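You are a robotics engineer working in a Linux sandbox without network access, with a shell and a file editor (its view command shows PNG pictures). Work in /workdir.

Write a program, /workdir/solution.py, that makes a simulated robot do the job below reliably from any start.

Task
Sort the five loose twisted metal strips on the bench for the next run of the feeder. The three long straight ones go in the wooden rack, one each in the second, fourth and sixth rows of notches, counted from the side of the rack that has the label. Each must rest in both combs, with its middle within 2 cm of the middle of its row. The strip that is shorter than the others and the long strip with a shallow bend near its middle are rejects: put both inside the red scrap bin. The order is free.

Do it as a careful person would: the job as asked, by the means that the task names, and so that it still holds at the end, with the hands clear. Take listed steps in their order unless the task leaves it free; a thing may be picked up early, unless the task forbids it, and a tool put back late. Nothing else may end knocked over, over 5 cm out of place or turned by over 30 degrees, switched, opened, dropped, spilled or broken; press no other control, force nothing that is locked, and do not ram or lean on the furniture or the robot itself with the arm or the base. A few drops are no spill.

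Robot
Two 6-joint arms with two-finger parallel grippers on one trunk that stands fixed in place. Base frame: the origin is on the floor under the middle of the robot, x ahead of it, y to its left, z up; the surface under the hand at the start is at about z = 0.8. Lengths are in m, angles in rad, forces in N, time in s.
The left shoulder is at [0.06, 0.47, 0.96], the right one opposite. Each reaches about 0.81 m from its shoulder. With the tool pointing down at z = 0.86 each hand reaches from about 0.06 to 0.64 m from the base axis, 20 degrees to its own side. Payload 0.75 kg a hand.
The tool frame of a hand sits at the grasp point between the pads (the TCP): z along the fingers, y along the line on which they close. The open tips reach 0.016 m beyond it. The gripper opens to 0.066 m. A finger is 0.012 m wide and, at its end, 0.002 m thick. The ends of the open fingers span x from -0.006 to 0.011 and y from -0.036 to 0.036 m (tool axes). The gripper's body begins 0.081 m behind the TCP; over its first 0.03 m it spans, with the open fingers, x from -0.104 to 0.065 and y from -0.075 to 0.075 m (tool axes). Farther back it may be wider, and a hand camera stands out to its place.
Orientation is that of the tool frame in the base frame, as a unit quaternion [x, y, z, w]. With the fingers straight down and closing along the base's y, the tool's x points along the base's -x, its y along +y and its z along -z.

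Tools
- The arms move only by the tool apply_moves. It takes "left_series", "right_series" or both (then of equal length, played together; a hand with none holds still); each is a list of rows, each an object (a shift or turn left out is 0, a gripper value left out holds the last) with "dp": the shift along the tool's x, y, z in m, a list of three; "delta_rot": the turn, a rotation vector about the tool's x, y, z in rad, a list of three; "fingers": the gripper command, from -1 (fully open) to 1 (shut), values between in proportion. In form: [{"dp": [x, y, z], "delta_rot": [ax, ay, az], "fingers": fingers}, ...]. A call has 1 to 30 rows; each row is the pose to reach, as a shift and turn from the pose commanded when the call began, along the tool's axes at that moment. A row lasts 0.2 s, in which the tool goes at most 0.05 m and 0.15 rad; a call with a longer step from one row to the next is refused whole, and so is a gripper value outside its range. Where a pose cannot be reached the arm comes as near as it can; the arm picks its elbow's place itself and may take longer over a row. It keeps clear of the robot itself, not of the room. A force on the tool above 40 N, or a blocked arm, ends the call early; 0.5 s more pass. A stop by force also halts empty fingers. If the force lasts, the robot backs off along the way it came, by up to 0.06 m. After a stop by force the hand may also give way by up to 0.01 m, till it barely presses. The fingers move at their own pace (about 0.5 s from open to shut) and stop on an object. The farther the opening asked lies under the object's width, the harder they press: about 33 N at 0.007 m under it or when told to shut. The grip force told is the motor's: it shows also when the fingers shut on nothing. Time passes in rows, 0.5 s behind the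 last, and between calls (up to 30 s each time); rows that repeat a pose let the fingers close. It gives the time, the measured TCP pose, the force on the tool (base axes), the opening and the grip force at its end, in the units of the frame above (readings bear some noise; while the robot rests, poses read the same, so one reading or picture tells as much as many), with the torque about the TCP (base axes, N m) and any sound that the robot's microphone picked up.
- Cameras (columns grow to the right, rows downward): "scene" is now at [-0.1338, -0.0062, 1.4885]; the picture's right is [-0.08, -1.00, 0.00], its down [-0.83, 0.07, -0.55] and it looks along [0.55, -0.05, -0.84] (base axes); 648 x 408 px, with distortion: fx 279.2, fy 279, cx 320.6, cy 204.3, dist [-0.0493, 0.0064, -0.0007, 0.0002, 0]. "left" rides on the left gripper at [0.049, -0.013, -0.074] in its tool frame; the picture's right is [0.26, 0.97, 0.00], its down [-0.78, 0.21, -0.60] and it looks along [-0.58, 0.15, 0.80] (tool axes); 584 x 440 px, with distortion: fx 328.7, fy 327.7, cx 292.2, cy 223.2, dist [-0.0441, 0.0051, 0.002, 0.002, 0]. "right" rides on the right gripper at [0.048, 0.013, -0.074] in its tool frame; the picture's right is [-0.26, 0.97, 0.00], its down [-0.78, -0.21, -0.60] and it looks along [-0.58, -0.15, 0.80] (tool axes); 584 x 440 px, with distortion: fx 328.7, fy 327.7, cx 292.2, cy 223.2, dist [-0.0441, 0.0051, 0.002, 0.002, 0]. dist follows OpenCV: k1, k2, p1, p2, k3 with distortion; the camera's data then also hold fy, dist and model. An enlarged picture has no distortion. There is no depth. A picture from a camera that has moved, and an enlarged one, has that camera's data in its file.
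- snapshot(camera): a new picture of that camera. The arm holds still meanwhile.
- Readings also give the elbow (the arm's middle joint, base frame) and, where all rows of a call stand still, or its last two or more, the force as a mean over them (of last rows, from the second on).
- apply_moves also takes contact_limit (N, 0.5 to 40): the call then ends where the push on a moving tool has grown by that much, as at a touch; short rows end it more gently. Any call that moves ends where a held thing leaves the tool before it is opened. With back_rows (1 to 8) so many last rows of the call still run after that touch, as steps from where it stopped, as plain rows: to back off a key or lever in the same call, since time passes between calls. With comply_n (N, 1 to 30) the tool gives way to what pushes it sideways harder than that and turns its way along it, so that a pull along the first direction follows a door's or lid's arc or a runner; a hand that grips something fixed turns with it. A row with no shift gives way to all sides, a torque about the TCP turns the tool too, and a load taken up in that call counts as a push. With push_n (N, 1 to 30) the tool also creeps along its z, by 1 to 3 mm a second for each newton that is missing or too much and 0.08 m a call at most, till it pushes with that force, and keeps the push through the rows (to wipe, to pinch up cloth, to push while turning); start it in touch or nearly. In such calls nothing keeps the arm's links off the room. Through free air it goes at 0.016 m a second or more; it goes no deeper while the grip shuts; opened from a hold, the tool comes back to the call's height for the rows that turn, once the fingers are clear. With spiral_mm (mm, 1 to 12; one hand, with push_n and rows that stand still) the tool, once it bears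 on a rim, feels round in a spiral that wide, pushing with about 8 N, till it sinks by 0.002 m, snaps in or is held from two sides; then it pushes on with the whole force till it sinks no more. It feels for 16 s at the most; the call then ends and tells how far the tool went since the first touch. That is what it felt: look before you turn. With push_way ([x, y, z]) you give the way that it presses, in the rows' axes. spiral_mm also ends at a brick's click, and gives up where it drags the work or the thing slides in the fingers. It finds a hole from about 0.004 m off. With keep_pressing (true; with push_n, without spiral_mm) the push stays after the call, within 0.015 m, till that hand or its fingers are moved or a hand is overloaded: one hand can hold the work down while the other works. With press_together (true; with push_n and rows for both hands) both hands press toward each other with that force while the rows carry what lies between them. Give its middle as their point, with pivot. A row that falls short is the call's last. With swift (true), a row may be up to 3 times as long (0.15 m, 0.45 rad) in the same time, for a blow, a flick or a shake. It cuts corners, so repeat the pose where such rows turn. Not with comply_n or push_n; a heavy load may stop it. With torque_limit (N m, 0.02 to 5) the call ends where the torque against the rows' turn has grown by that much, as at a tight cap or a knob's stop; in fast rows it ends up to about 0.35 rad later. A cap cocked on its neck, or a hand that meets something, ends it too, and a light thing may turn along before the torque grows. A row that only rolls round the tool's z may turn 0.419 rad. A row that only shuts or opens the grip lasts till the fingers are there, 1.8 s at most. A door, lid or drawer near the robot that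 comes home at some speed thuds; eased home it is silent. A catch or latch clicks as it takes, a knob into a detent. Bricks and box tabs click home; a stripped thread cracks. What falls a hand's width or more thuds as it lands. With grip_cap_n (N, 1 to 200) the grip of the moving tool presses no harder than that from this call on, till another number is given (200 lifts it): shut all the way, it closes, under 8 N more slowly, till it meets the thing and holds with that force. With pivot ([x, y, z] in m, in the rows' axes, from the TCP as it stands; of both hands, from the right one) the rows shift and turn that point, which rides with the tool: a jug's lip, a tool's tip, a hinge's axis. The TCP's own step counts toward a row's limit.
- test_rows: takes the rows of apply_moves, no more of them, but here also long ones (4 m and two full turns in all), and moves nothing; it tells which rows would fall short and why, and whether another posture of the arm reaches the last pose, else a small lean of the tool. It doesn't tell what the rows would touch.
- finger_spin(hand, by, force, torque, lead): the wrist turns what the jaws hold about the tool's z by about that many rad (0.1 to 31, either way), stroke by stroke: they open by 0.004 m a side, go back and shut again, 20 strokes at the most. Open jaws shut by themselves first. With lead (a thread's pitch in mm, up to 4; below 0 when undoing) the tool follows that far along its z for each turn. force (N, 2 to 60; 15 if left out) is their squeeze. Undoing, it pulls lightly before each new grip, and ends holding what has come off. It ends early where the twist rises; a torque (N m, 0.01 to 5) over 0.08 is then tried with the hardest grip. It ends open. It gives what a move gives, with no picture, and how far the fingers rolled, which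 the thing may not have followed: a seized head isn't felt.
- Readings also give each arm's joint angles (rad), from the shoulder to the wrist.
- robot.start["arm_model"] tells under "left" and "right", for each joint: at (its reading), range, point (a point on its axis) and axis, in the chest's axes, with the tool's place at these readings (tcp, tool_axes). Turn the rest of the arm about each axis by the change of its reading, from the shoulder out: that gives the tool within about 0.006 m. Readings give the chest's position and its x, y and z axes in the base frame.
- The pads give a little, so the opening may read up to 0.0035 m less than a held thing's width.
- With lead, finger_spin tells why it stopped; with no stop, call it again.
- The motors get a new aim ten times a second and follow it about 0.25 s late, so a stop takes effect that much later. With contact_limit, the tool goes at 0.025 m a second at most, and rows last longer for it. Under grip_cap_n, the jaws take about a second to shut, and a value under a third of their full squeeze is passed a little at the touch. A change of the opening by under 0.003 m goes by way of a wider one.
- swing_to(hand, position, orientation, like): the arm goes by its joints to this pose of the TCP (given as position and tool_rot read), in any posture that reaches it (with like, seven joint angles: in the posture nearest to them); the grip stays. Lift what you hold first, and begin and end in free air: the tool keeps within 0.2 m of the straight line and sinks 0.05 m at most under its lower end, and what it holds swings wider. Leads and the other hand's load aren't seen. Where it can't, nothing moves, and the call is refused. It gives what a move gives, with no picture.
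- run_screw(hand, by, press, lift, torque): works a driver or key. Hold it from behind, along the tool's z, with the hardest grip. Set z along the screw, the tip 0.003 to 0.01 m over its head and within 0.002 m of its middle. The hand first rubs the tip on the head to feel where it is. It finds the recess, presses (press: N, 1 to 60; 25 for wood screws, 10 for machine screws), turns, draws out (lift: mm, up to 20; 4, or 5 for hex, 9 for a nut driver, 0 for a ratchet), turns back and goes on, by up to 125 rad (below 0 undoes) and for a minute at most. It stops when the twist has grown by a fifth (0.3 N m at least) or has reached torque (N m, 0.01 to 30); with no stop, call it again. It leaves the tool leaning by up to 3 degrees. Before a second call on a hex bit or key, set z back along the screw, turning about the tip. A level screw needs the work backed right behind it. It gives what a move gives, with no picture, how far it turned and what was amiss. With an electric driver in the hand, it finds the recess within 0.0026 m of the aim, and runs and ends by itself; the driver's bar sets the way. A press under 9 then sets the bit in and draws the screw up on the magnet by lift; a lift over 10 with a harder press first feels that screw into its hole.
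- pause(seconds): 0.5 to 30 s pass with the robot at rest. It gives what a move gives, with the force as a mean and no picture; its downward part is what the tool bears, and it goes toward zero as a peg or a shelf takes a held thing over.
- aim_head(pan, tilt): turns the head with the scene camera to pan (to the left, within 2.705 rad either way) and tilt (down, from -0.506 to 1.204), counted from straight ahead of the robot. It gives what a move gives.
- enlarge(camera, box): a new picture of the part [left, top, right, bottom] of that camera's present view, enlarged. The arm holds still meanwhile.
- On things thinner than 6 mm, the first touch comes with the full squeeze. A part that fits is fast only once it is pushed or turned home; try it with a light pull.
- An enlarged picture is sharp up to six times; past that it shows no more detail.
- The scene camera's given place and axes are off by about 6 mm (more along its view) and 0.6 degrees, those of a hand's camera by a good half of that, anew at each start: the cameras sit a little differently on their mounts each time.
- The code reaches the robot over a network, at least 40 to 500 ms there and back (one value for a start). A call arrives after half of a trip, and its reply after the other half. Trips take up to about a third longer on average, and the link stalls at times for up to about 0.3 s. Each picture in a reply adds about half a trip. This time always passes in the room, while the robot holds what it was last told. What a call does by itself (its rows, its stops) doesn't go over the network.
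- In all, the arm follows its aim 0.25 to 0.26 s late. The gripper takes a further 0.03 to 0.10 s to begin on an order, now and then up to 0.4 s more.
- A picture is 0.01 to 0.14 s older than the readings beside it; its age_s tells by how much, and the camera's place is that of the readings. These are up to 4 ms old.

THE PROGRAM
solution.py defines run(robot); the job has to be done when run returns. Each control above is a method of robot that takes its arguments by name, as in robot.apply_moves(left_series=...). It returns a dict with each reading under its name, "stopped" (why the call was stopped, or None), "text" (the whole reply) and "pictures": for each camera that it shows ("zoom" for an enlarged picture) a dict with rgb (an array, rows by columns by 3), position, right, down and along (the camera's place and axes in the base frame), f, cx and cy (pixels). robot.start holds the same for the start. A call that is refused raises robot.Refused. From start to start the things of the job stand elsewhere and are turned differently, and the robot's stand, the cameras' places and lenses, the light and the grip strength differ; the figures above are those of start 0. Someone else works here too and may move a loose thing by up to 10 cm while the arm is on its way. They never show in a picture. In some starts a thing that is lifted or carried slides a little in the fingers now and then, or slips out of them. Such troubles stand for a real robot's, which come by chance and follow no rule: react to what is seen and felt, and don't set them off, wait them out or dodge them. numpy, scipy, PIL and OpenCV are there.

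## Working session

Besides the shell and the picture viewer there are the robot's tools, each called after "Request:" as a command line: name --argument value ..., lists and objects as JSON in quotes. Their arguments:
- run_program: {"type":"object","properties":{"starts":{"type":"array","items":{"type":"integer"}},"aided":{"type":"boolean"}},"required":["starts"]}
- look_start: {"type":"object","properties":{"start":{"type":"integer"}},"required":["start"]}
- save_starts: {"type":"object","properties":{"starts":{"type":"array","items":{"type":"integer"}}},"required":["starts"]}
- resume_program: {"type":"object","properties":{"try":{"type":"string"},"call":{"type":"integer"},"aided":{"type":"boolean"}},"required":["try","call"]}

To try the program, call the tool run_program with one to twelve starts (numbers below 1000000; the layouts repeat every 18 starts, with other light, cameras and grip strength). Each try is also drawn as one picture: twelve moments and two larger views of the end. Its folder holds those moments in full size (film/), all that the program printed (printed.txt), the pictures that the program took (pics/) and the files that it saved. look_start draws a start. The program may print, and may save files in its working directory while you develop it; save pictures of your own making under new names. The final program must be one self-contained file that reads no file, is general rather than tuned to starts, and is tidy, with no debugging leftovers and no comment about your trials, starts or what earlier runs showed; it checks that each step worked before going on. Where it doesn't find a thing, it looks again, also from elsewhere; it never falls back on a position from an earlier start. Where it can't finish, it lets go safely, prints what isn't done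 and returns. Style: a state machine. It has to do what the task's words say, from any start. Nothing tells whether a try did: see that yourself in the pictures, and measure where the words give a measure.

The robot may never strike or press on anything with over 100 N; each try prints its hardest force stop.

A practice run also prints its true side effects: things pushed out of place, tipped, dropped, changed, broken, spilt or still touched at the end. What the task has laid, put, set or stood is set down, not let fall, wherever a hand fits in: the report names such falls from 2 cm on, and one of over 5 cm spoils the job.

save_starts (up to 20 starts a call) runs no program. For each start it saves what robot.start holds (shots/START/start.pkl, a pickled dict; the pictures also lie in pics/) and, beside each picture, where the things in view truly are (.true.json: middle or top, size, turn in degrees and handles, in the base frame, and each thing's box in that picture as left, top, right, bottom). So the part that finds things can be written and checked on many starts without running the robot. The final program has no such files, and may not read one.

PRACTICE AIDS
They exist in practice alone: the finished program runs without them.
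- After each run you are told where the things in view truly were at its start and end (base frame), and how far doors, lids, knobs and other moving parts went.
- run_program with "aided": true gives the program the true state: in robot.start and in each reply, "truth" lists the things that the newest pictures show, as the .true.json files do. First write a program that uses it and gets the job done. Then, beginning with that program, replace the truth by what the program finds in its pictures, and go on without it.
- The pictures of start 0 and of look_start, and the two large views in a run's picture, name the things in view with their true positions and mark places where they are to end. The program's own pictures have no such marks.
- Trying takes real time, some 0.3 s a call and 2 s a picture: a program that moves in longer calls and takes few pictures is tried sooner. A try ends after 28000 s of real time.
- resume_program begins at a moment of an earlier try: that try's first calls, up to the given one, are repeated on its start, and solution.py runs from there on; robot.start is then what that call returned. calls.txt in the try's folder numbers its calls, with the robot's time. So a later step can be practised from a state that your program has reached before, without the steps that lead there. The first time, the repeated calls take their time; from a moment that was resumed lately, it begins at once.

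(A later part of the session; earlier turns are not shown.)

View /workdir/pics/a.png

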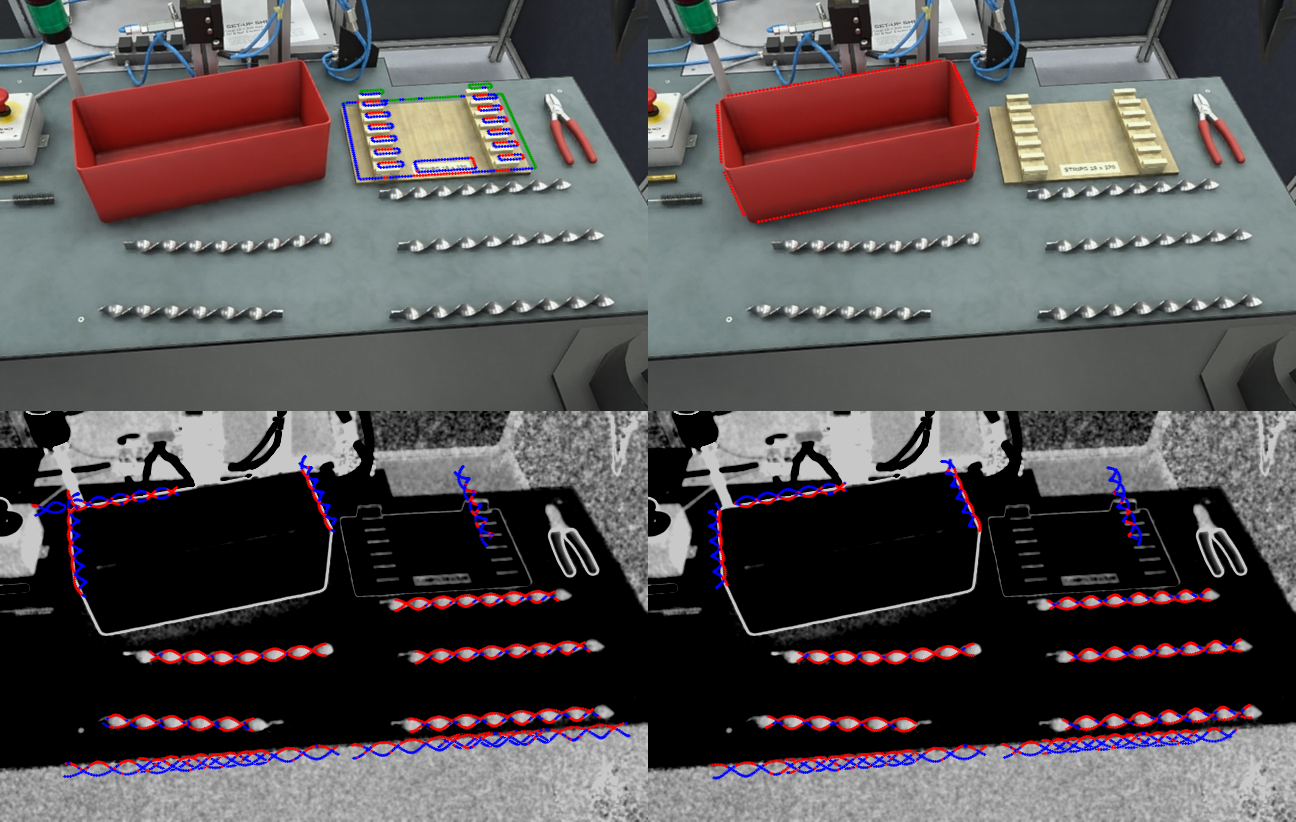

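```bash
cd /workdir; ls; ls src dev runs; wc -l src/*.py; cat src/a_geometry.py src/b_vision.py
```

```text
dev
pics
runs
shots
solution.py
src
start0
dev:
base.py
cal0.pkl
cal7.pkl
ex1.py
ex2.py
ex3.py
g1.py
g10.py
g2.py
g3.py
g4.py
g5.py
g6.py
g7.py
g8.py
g9.py
lib.py
mont.py
t1.py
vis0.py

runs:
002_start0
003_start1
003_start3
003_start7
004_start0
004_start7

src:
a_geometry.py
b_vision.py
c_models.py
d_strips.py
e_arm.py
f_calibration.py
  104 src/a_geometry.py
  175 src/b_vision.py
  205 src/c_models.py
  137 src/d_strips.py
  192 src/e_arm.py
   94 src/f_calibration.py
  907 total
"""Sort five twisted strips: three straight ones into the rack, two rejects into the bin.

The arms and cameras are first calibrated against the rack and the bin. A state
machine then surveys the bench, picks a strip, lays it down and checks the result,
until a survey shows that all is in place.
"""
import itertools
from functools import cached_property

import cv2
import numpy as np
from scipy.ndimage import map_coordinates
from scipy.spatial.transform import Rotation

BENCH_Z = 0.8
WORK_X, WORK_Y = (0.14, 0.76), (-0.66, 0.50)

STRIP_RADIUS, HALF_TWIST, TAB = 0.009, 0.040, 0.020
LONG, SHORT = 0.32, 0.26
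TWIST = np.pi / HALF_TWIST

BOARD_HALF, BOARD_TOP = (0.095, 0.150), 0.008
COMB_Y, COMB_HALF, NOTCH_FLOOR, TOOTH_TOP = 0.100, 0.020, 0.024, 0.033
TOOTH_HALF, NOTCH_PITCH = 0.005, 0.030
LABEL_X, LABEL_HALF = -0.075, (0.0125, 0.050)
ROWS = (6, 4, 2)

BIN_HALF, BIN_TOP, BIN_WALL = (0.080, 0.190), 0.125, 0.003
BIN_CORNER, BIN_FOOT = 0.010, 0.006

TIP_Z, FULL_OPENING = 0.016, 0.066
WRIST_LENGTH, MAX_STRETCH = 0.200, 0.580
X, Y, Z = np.eye(3)


# ---------------------------------------------------------------- geometry

def rot(vector):
    return cv2.Rodrigues(np.asarray(vector, float))[0]


def rotvec(matrix):
    return Rotation.from_matrix(matrix).as_rotvec()


def unit(vector):
    return vector / (np.linalg.norm(vector, axis=-1, keepdims=True) + 1e-12)


def ramp(value, low, high):
    return np.clip((value - low) / (high - low), 0, 1)


def frame(origin=(0, 0, 0), axes=np.eye(3)):
    pose = np.eye(4)
    pose[:3, :3], pose[:3, 3] = axes, origin
    return pose


def square(axes):
    """The rotation nearest to three rounded axes (columns)."""
    left, _, right = np.linalg.svd(axes)
    return left @ right


def invert(pose):
    return frame(-pose[:3, :3].T @ pose[:3, 3], pose[:3, :3].T)


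def carry(pose, points):
    return np.asarray(points) @ pose[:3, :3].T + pose[:3, 3]


def nudge(pose, change):
    """Shift a pose, and turn it about its own origin, in its parent's axes."""
    return frame(pose[:3, 3] + change[:3], rot(change[3:6]) @ pose[:3, :3])


def shifted(pose, shift):
    return frame(pose[:3, 3] + shift, pose[:3, :3])


def gap(start, end):
    """The nudge that takes start to end."""
    return np.r_[end[:3, 3] - start[:3, 3], rotvec(end[:3, :3] @ start[:3, :3].T)]


def standing(place):
    """The pose of a thing that stands on the bench at (x, y, yaw)."""
    return frame((place[0], place[1], BENCH_Z), rot(Z * place[2]))


def grid(*axes):
    return np.stack(np.meshgrid(*axes, indexing="ij"), -1)


def corners(half, middle=(0, 0, 0)):
    return np.array(list(itertools.product((-1, 1), repeat=3))) * half + middle


def jacobian(function, at, step=1e-5):
    base = function(at)
    return base, np.stack([(function(at + step * e) - base) / step for e in np.eye(len(at))], -1)


# ---------------------------------------------------------------- pictures

def blur(image, sigma):
    return cv2.GaussianBlur(np.float32(image), (0, 0), sigma)


def disc(size):
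    return cv2.getStructuringElement(cv2.MORPH_ELLIPSE, (size, size))


def grow(mask, size):
    return cv2.dilate(np.uint8(mask), disc(size)) > 0


def solid(mask, size):
    """The parts of a mask that are at least size pixels wide."""
    return cv2.morphologyEx(np.uint8(mask), cv2.MORPH_OPEN, disc(size)) > 0


def sample(image, pixels):
    return map_coordinates(np.float32(image), [pixels[..., 1], pixels[..., 0]], order=1, mode="nearest")


class View:
    """A picture with its lens, its camera's pose and its colour channels."""

    def __init__(self, picture, pose, bench_tint=(0.0, 0.0)):
        self.rgb = np.float32(picture["rgb"])
        self.height, self.width = self.rgb.shape[:2]
        self.focal = np.array([picture["f"], picture.get("fy", picture["f"])])
        self.centre = np.array([picture["cx"], picture["cy"]])
        self.dist = picture.get("dist", np.zeros(5))
        self.pose = pose
        self.bench_tint = np.float32(bench_tint)
        self.covered = np.zeros((self.height, self.width), bool)

    def pixels(self, points, pose=None):
        local = carry(invert(self.pose if pose is None else pose), points)
        flat = np.clip(local[..., :2] / np.maximum(local[..., 2:], 1e-3), -2, 2)
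        x, y = flat[..., 0], flat[..., 1]
        k1, k2, p1, p2, k3 = self.dist
        r2 = x * x + y * y
        radial = 1 + r2 * (k1 + r2 * (k2 + r2 * k3))
        bent = [x * radial + 2 * p1 * x * y + p2 * (r2 + 2 * x * x),
                y * radial + p1 * (r2 + 2 * y * y) + 2 * p2 * x * y]
        return np.stack(bent, -1) * self.focal + self.centre

    def shows(self, pixels, margin=3):
        return np.all((pixels > margin) & (pixels < np.array([self.width, self.height]) - 1 - margin), -1)

    def cover(self, points, margin):
        """Mark the outline of a convex body as hiding what lies behind it."""
        mask = np.zeros(self.covered.shape, np.uint8)
        cv2.fillConvexPoly(mask, cv2.convexHull(np.int32(self.pixels(points))), 1)
        self.covered |= grow(mask, 2 * margin + 1)

    @cached_property
    def light(self):
        return blur(self.rgb @ np.float32([0.45, 0.35, 0.2]), 0.7)

    @cached_property
    def tint(self):
        """Log red/green and blue/green, counted from those of the bench."""
        logs = np.log(blur(self.rgb, 0.8) + 8)
        return logs[..., [0, 2]] - logs[..., [1]] - self.bench_tint

    @cached_property
    def red(self):
        return self.tint[..., 0] > 0.55

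    @cached_property
    def wood(self):
        return (self.tint[..., 1] < -0.13) & (self.tint[..., 0] > 0.05) & ~self.red

    @cached_property
    def metal(self):
        """From 0 to 1: how near the colour is to the neutral grey of the strips."""
        warm, blue = self.tint[..., 0], self.tint[..., 1]
        return ramp(warm, 0.015, 0.095) * ramp(blue, -0.18, -0.06) * ramp(warm, 0.9, 0.45)

    @cached_property
    def dark(self):
        """Large dark, colourless areas: the robot and its stand."""
        return solid((self.rgb.max(2) < 0.36 * np.percentile(self.light, 90)) & ~self.red, 9)


# ---------------------------------------------------------------- fitting outlines

def edge(start, end, outward, step=0.005):
    """Samples of a straight edge: on it, a little along it and a little outside it."""
    start, end = np.array(start, float), np.array(end, float)
    count = max(2, round(np.linalg.norm(end - start) / step))
    points = start + np.outer((np.arange(count) + 0.5) / count, end - start)
    return np.stack([points, points + 1e-3 * unit(end - start), points + 1e-3 * unit(np.array(outward, float))])


def rectangle(middle, half):
    x, y = X * half[0], Y * half[1]
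    return np.hstack([edge(middle + out - side, middle + out + side, out)
                      for out, side in ((x, y), (-x, y), (y, x), (-y, x))])


class Outline:
    """Edge samples of a model in one picture, whose image is brighter inside the model.

    project(x) gives the samples' pixels for the model parameters x.
    """

    def __init__(self, view, image, blocked, project):
        self.view, self.project = view, project
        self.image, self.blocked = np.float32(image), np.float32(blocked | view.covered)

    def linearise(self, x):
        (on, along, out), slopes = jacobian(self.project, x)
        normal = unit((along - on)[:, ::-1] * [1, -1])
        normal *= np.sign(((out - on) * normal).sum(1))[:, None]
        return on, normal, slopes[0]

    def scores(self, x, changes):
        """How well the outline lies on blurred edges, for many changes of x."""
        on, normal, slopes = (part[::2] for part in self.linearise(x))
        spread = np.median(np.abs(np.einsum("nij,hj->hni", slopes, changes[:50])))
        soft = blur(self.image, float(np.clip(spread / 5, 1.2, 3.0)))
        field = np.dstack(np.gradient(soft)[::-1])
        field *= ((1 - self.blocked) / (np.linalg.norm(field, axis=2) + 0.04))[..., None]
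        field = np.pad(field[1:-1, 1:-1], ((1, 1), (1, 1), (0, 0)))
        at = np.rint(on + np.einsum("nij,hj->hni", slopes, changes, optimize=True)).astype(int)
        at = np.clip(at, 0, [self.view.width - 1, self.view.height - 1])
        return -(field[at[..., 1], at[..., 0]] * normal).sum((1, 2))

    def match(self, x, reach):
        """Per sample: the way to the nearest strong edge, its weight, whether it is in sight, slopes."""
        on, normal, slopes = self.linearise(x)
        steps = np.arange(-reach - 1.5, reach + 1.51, 0.5)
        line = on[:, None] + steps[:, None] * normal[:, None]
        profile = sample(self.image, line)
        drop = (profile[:, :-4] - profile[:, 4:]) * (sample(self.blocked, line)[:, 2:-2] < 0.01)
        before, here, after = drop[:, :-2], drop[:, 1:-1], drop[:, 2:]
        steps = steps[3:-3]
        peaks = np.where((here >= before) & (here > after) & (here > 0.1), here, 0)
        best = np.arange(len(on)), np.argmax(np.sqrt(peaks) * np.exp(-0.5 * (steps / reach) ** 2), 1)
        before, here, after = before[best], here[best], after[best]
        offset = steps[best[1]] + 0.25 * (before - after) / np.minimum(before - 2 * here + after, -1e-6)
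        in_sight = self.view.shows(on) & (sample(self.blocked, on) < 0.01)
        weight = np.minimum(peaks[best] / 0.3, 1) * in_sight
        return np.where(weight > 0, offset, 0), weight, in_sight, np.einsum("ni,nij->nj", normal, slopes)


class Fit:
    """The model parameters, zero beforehand with the given covariance, that best explain some outlines."""

    def __init__(self, outlines, covariance, guesses=3000, tries=4, slack=0.8):
        self.outlines, self.prior, self.slack = outlines, np.linalg.inv(covariance), slack
        size = len(covariance)
        changes = np.random.default_rng(0).normal(size=(guesses, size)) @ np.linalg.cholesky(covariance).T
        scores = sum(outline.scores(np.zeros(size), changes) for outline in outlines)
        starts = [np.zeros(size), *changes[np.argsort(-scores)[:tries]]]
        best = max((self.refine(x, (8, 6, 4, 3)) for x in starts), key=lambda result: result[1])
        self.x, self.support, self.in_sight, self.information = self.refine(best[0], (3, 3, 2, 2))
        self.share = self.support / max(self.in_sight, 1)

    def refine(self, x, reaches):
        for reach in reaches:
            offset, weight, in_sight, slopes = (
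                np.concatenate(part) for part in zip(*(outline.match(x, reach) for outline in self.outlines)))
            step = np.zeros(len(x))
            for _ in range(4):
                miss = offset - slopes @ step
                trust = weight / (1 + (miss / max(self.slack, reach / 4)) ** 2)
                information = slopes.T @ (slopes * trust[:, None])
                step = np.linalg.solve(information + self.prior, slopes.T @ (trust * offset) - self.prior @ x)
            x = x + step
        return x, trust.sum(), in_sight.sum(), information
```

```bash
cd /workdir; cat src/c_models.py src/d_strips.py
```

```text
# ---------------------------------------------------------------- rack, bin and gripper

def hidden(points, eye, boxes):
    """Which points have one of the boxes, given as (middle, half size), between them and the eye."""
    ray = (eye - points)[:, None]
    ray = np.where(np.abs(ray) < 1e-9, 1e-9, ray)
    near = (boxes[:, 0] - boxes[:, 1] - points[:, None]) / ray
    far = (boxes[:, 0] + boxes[:, 1] - points[:, None]) / ray
    enter, leave = np.minimum(near, far).max(2), np.maximum(near, far).min(2)
    return ((leave > enter) & (leave > 0.005)).any(1)


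def box_distance(points, middle, half):
    beyond = np.abs(points - middle) - half
    return np.linalg.norm(np.maximum(beyond, 0), axis=-1) + np.minimum(beyond.max(-1), 0)


class Fixture:
    """A thing of known shape that stands on the bench at place = (x, y, yaw)."""

    def __init__(self, place):
        self.place = np.array(place, float)

    @property
    def pose(self):
        return standing(self.place)

    def local(self, points):
        return carry(invert(self.pose), points)

    def outline(self, view):
        """The outline as a function of a nudge to the camera."""
        edges = carry(self.pose, self.edges(self.local(view.pose[:3, 3])))
        edges = edges[:, view.shows(view.pixels(edges[0]), -60)]
        return Outline(view, *self.contrast(view), lambda x: view.pixels(edges, nudge(view.pose, x)))


class Rack(Fixture):
    """Rows run along its y; they are counted from the label, which is at its -x side."""

    TEETH = [np.array([NOTCH_PITCH * k, y, TOOTH_TOP]) for y in (-COMB_Y, COMB_Y) for k in range(-3, 4)]
    BOXES = np.array(
        [((0, y, NOTCH_FLOOR / 2), (BOARD_HALF[0], COMB_HALF, NOTCH_FLOOR / 2)) for y in (-COMB_Y, COMB_Y)]
        + [(top * [1, 1, 0.5], (TOOTH_HALF, COMB_HALF, TOOTH_TOP / 2)) for top in TEETH])
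    EDGES = np.hstack([rectangle(Z * BOARD_TOP, BOARD_HALF), rectangle(X * LABEL_X + Z * BOARD_TOP, LABEL_HALF)]
                      + [rectangle(top, (TOOTH_HALF, COMB_HALF)) for top in TEETH])
    CORNERS = corners((*BOARD_HALF, TOOTH_TOP / 2), Z * TOOTH_TOP / 2)

    def edges(self, eye):
        return self.EDGES[:, ~hidden(self.EDGES[0], eye, self.BOXES)]

    @staticmethod
    def contrast(view):
        return view.light / 60, grow(view.dark | view.red, 7) | ~grow(view.wood, 9)

    def distance(self, points):
        local = self.local(points)
        board = box_distance(local, 0, (*BOARD_HALF, BOARD_TOP))
        local[..., 1] = np.abs(local[..., 1])
        return np.minimum(board, box_distance(local, Y * COMB_Y, (BOARD_HALF[0], COMB_HALF, TOOTH_TOP)))

    @staticmethod
    def seat(row):
        """The middle of a strip that rests in a row, in the rack's axes."""
        return np.array([(row - 3.5) * NOTCH_PITCH, 0, NOTCH_FLOOR + STRIP_RADIUS])

    @classmethod
    def find(cls, view):
        """The wooden patch of the board's size, turned so that its label has the print."""
        points = bench_grid(BENCH_Z + 0.015, 0.004)
        pixels = view.pixels(points)
        mask = np.uint8((sample(view.wood, pixels) > 0.5) & view.shows(pixels))
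        mask = solid(cv2.morphologyEx(mask, cv2.MORPH_CLOSE, disc(5)), 9)
        count, labels = cv2.connectedComponents(np.uint8(mask))
        for label in range(1, count):
            middle, sides, degrees = cv2.minAreaRect(np.float32(points[labels == label][:, :2]))
            if np.all(np.abs(np.sort(sides) - 2 * np.array(BOARD_HALF)) < 0.06):
                yaw = np.radians(degrees) + (np.pi / 2 if sides[0] > sides[1] else 0)
                return cls((*middle, yaw))
        return None

    def print_share(self, view, side):
        """How much of the place for a label, at this side of the board, is printed on."""
        patch = grid(np.linspace(-0.005, 0.005, 9), np.linspace(-0.04, 0.04, 70), [BOARD_TOP])
        light = sample(view.light, view.pixels(carry(self.pose, patch - X * side * LABEL_X)))
        return np.abs(np.diff(light, axis=1)).mean()


class Bin(Fixture):
    """An open box, long along its y."""

    CORNERS = corners((*BIN_HALF, BIN_TOP / 2), Z * BIN_TOP / 2)

    @staticmethod
    def edges(eye):
        """The silhouette: the rims of far walls, the feet of near walls and the corners between them."""
        half = np.array([*BIN_HALF, 0])
        walls = [(X, Y), (Y, -X), (-X, -Y), (-Y, X)]
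        facing = [(eye - out * half) @ out > 0 for out, _ in walls]
        parts = []
        for k, (out, side) in enumerate(walls):
            span = side * (half - 1.5 * BIN_CORNER)
            if facing[k]:
                foot = out * (half - BIN_FOOT) + Z * BIN_FOOT
                normal = unit(np.cross(side, eye - foot))
                normal *= np.sign(normal @ (out - Z))
                middle = foot + BIN_FOOT * normal
            else:
                normal, middle = out + Z * 0.1, out * half + Z * BIN_TOP
                normal = unit(np.cross(side, eye - middle))
                normal *= np.sign(normal @ (out + Z))
            parts.append(edge(middle - span, middle + span, normal, 0.006))
            if facing[k] != facing[(k + 1) % 4]:
                axis = (out + side) * (half - BIN_CORNER)
                normal = unit(np.cross(Z, eye - axis))
                normal *= np.sign(normal @ (out + side))
                line = axis + BIN_CORNER * normal
                parts.append(edge(line + Z * 0.015, line + Z * (BIN_TOP - 0.008), normal, 0.006))
        return np.hstack(parts)

    @staticmethod
    def contrast(view):
        excess = blur(view.rgb[..., 0] - view.rgb[..., 1], 0.7)
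        return np.clip(excess / 60, -1, 1.6), grow(view.dark | solid(view.wood, 5), 7)

    def wall_distance(self, points):
        """Distance from the middle of the nearest wall, seen from above; below zero inside."""
        half = np.array(BIN_HALF) - BIN_CORNER
        return box_distance(self.local(points)[..., :2], 0, half) - BIN_CORNER + BIN_WALL / 2

    def distance(self, points):
        above = np.maximum(points[..., 2] - BENCH_Z - BIN_TOP, 0)
        return np.hypot(np.maximum(np.abs(self.wall_distance(points)) - BIN_WALL / 2, 0), above)

    @classmethod
    def find(cls, view):
        """The place whose silhouette best covers the largest red patch."""
        count, labels, stats, _ = cv2.connectedComponentsWithStats(np.uint8(solid(view.red, 5)))
        if count < 2:
            return None
        patch = labels == 1 + np.argmax(stats[1:, cv2.CC_STAT_AREA])
        target = np.float32(cv2.convexHull(cv2.findNonZero(np.uint8(patch))))
        points = bench_grid(BENCH_Z + BIN_TOP / 2, 0.01)
        under = points[sample(patch, view.pixels(points)) > 0.5]
        if not len(under):
            return None

        def overlap(place):
            hull = cv2.convexHull(np.float32(view.pixels(carry(standing(place), cls.CORNERS))))
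            common = cv2.intersectConvexConvex(hull, target)[0]
            return common / (cv2.contourArea(hull) + cv2.contourArea(target) - common)

        place = max((np.r_[under.mean(0)[:2], yaw] for yaw in np.arange(-1.6, 1.6, 0.1)), key=overlap)
        for step in (0.016, 0.008, 0.004, 0.002):
            place = max(place + grid(*[np.arange(-2, 3)] * 3).reshape(-1, 3) * step * [1, 1, 4], key=overlap)
        return cls(place) if overlap(place) > 0.75 else None


def bench_grid(height, step, xs=WORK_X, ys=WORK_Y):
    return grid(np.arange(*xs, step), np.arange(*ys, step), [height])[:, :, 0]


def finger_point(side, opening, depth, front, outer):
    """A point on one of a finger's four long edges, depth behind its tip, in the tool's axes."""
    x = 0.0099 + 0.187 * depth if front else -0.0002 - 0.349 * depth
    y = opening / 2 + (0.479 if outer else 0.088) * depth
    return np.array([x, side * y, TIP_Z - depth])


def fingertip_edges(opening):
    """The fingertips' silhouette as the hand's camera sees it."""
    parts = []
    for side in (-1, 1):
        def at(depth, front, outer):
            return finger_point(side, opening, depth, front, outer)
        parts += [edge(at(0, True, False) - X * 0.001, at(0, False, False) + X * 0.001, (0, -side, 1), 0.001),
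                  edge(at(0.002, False, False), at(0.03, False, False), (-1, -side, 0), 0.002),
                  edge(at(0.002, True, True), at(0.025, True, True), (1, 0.3 * side, 1), 0.0015)]
    return np.hstack(parts)


def finger_points(side, opening):
    """Points that span a finger, in the tool's axes."""
    points = np.array([finger_point(side, opening, depth, front, outer) + Y * side * 0.002 * outer
                       for depth in (0, 0.005, 0.01, 0.02, 0.03, 0.045, 0.06, 0.075, 0.09)
                       for front in (False, True) for outer in (False, True)])
    return np.clip(points, (-0.03, -opening / 2 - 0.03, -1), (0.03, opening / 2 + 0.03, 1))


def box_points(low, high):
    axes = [np.linspace(a, b, int(np.ceil((b - a) / 0.012)) + 1) for a, b in zip(low, high)]
    points = grid(*axes).reshape(-1, 3)
    return points[(np.isclose(points, low) | np.isclose(points, high)).sum(1) >= 2]


# The gripper's body in the tool's axes: rail, rail's middle, bracket, camera and wrist.
BODY_PARTS = [box_points(low, high) for low, high in (
    ((-0.024, -0.075, -0.106), (0.024, 0.075, -0.081)),
    ((-0.036, -0.035, -0.106), (0.036, 0.035, -0.081)),
    ((-0.112, -0.023, -0.136), (-0.036, 0.023, -0.090)),
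    ((0.040, -0.025, -0.097), (0.066, 0.025, -0.068)),
    ((-0.032, -0.032, -0.230), (0.032, 0.032, -0.106)))]
BODY = np.vstack(BODY_PARTS)


# ---------------------------------------------------------------- strips

class Strip:
    """A twisted tape along the x of its pose, with a flat tab at one end and maybe a kink toward its y."""

    def __init__(self, pose, length=LONG, kink=0.0, phase=0.0, tab=1):
        self.pose, self.length, self.kink, self.phase, self.tab = pose, length, kink, phase, tab

    @property
    def middle(self):
        return self.pose[:3, 3]

    @property
    def kind(self):
        return "short" if self.length == SHORT else "bent" if abs(self.kink) > 0.005 else "straight"

    def at(self, pose):
        return Strip(pose, self.length, self.kink, self.phase, self.tab)

    def changed(self, x):
        """x: shift along its y and z, turn about its y and z, change of phase and of kink."""
        pose = self.pose @ frame((0, x[0], x[1]), rot((0, x[2], x[3])))
        return Strip(pose, self.length, self.kink + x[5], self.phase + x[4], self.tab)

    def slid(self, way, length, tab):
        """The same twist, with the ends elsewhere."""
        pose = self.pose @ frame(X * way)
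        return Strip(pose, length, self.kink, self.phase + TWIST * way, tab)

    def stations(self, step=0.008, spare=0.0):
        half = self.length / 2 - spare
        return np.linspace(-half, half, round(2 * half / step) + 1)

    def axis(self, s=None):
        s = self.stations() if s is None else np.asarray(s, float)
        aside = self.kink * (0.5 - np.abs(s) / (self.length / 2))
        return carry(self.pose, s[..., None] * X + aside[..., None] * Y)

    def across(self, s):
        """The direction of the tape's width."""
        twisted = self.tab * np.minimum(self.tab * np.asarray(s), self.length / 2 - TAB)
        angle = (self.phase + TWIST * twisted)[..., None]
        return (np.cos(angle) * Y + np.sin(angle) * Z) @ self.pose[:3, :3].T

    def rims(self, s):
        """Edge samples on both edges of the tape."""
        here, ahead = self.axis(s), self.axis(s + 1e-3)
        across, across_ahead = self.across(s), self.across(s + 1e-3)
        return np.hstack([np.stack([here + side * across * STRIP_RADIUS, ahead + side * across_ahead * STRIP_RADIUS,
                                    here + side * across * (STRIP_RADIUS + 1e-3)]) for side in (-1, 1)])

    def distance(self, points):
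        axis = self.axis(self.stations(0.004))
        return np.linalg.norm(points[..., None, :] - axis, axis=-1).min(-1) - STRIP_RADIUS

    def coverage(self, view, s):
        """Per station: how much of the tape's face is metal in the picture, and how much of it is in sight."""
        axis, across = self.axis(s), self.across(s) * STRIP_RADIUS
        face = view.pixels(axis[:, None] + np.linspace(-0.7, 0.7, 5)[:, None] * across[:, None])
        along = view.pixels(self.axis(s + 0.001)) - view.pixels(axis)
        wide = face[:, -1] - face[:, 0]
        area = np.abs(along[:, 0] * wide[:, 1] - along[:, 1] * wide[:, 0]) + (along ** 2).sum(1)
        seen = area[:, None] * view.shows(face) * (sample(view.covered, face) < 0.5)
        return (sample(view.metal, face) * seen).sum(1), seen.sum(1)

    def evidence(self, views):
        """Metal where the tape should be counts for it, anything else against it."""
        parts = [self.coverage(view, self.stations(0.002)) for view in views]
        return sum((metal - 0.4 * seen).sum() for metal, seen in parts)

    def filled(self, views):
        parts = [self.coverage(view, self.stations(0.002)) for view in views]
        return sum(metal.sum() for metal, _ in parts) / (sum(seen.sum() for _, seen in parts) + 1e-9)

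    def fitted(self, views, spread, guesses=1500):
        """This strip moved onto its edges in the pictures, and the fit. spread: deviations for changed()."""
        s = self.stations(0.003, TAB + 0.005)
        outlines = []
        for view in views:
            on, along, out = view.pixels(self.rims(s))
            if view.shows(on).any():
                outlines.append(Outline(view, view.metal, np.zeros_like(view.covered),
                                        lambda x, view=view: view.pixels(self.changed(x).rims(s))))
        if not outlines:
            return self, None
        fit = Fit(outlines, np.diag(np.square(spread)), guesses, tries=2, slack=1.2)
        return self.changed(fit.x), fit

    def with_ends(self, views, lengths, reach):
        """This strip slid along itself, and given one of the lengths, to where the metal is."""
        return max((self.slid(way, length, tab) for way in np.arange(-reach, reach + 1e-6, 0.002)
                    for length in lengths for tab in (-1, 1)), key=lambda strip: strip.evidence(views))

    def with_phase(self, views):
        return max((self.changed([0, 0, 0, 0, turn, 0]) for turn in np.arange(0, np.pi, 0.15)),
                   key=lambda strip: strip.evidence(views))


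def lying(start, end):
    """The pose whose x runs from start to end, with its y level."""
    along = unit(end - start)
    aside = unit(np.cross(Z, along))
    return frame((start + end) / 2, np.column_stack([along, aside, np.cross(along, aside)]))


def bead_chains(views, points, allowed):
    """Rows of evenly spaced metal blobs, as a twisted tape shows them, on a level grid of points."""
    step = np.linalg.norm(points[1, 0] - points[0, 0])
    metal, count = np.zeros(points.shape[:2]), np.zeros(points.shape[:2])
    for view in views:
        pixels = view.pixels(points)
        seen = view.shows(pixels) & (sample(view.covered, pixels) < 0.5) & allowed
        metal += sample(view.metal, pixels) * seen
        count += seen
    metal /= np.maximum(count, 1)
    blobs = blur(metal, 0.005 / step) - blur(metal, 0.011 / step)
    tops = (blobs >= cv2.dilate(blobs, disc(round(0.022 / step) | 1))) & (blobs > 0.1)
    beads, strength = points[tops], blobs[tops]

    def extended(chain):
        while True:
            stride = (beads[chain[-1]] - beads[chain[max(-3, -len(chain))]]) / min(2, len(chain) - 1)
            miss = np.linalg.norm(beads - beads[chain[-1]] - stride, axis=1)
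            if miss.min() > 0.010 or miss.argmin() in chain or len(chain) == 8:
                return chain
            chain = chain + [miss.argmin()]

    apart = np.linalg.norm(beads[:, None] - beads, axis=2) / HALF_TWIST
    chains = [extended(extended([a, b])[::-1]) for a, b in np.argwhere(np.triu((apart > 0.8) & (apart < 1.35)))]
    found, used = [], set()
    for chain in sorted(chains, key=lambda chain: -strength[chain].sum()):
        if len(chain) >= 4 and len(used & set(chain)) <= 1:
            found.append(beads[chain])
            used.update(chain)
    return found
```

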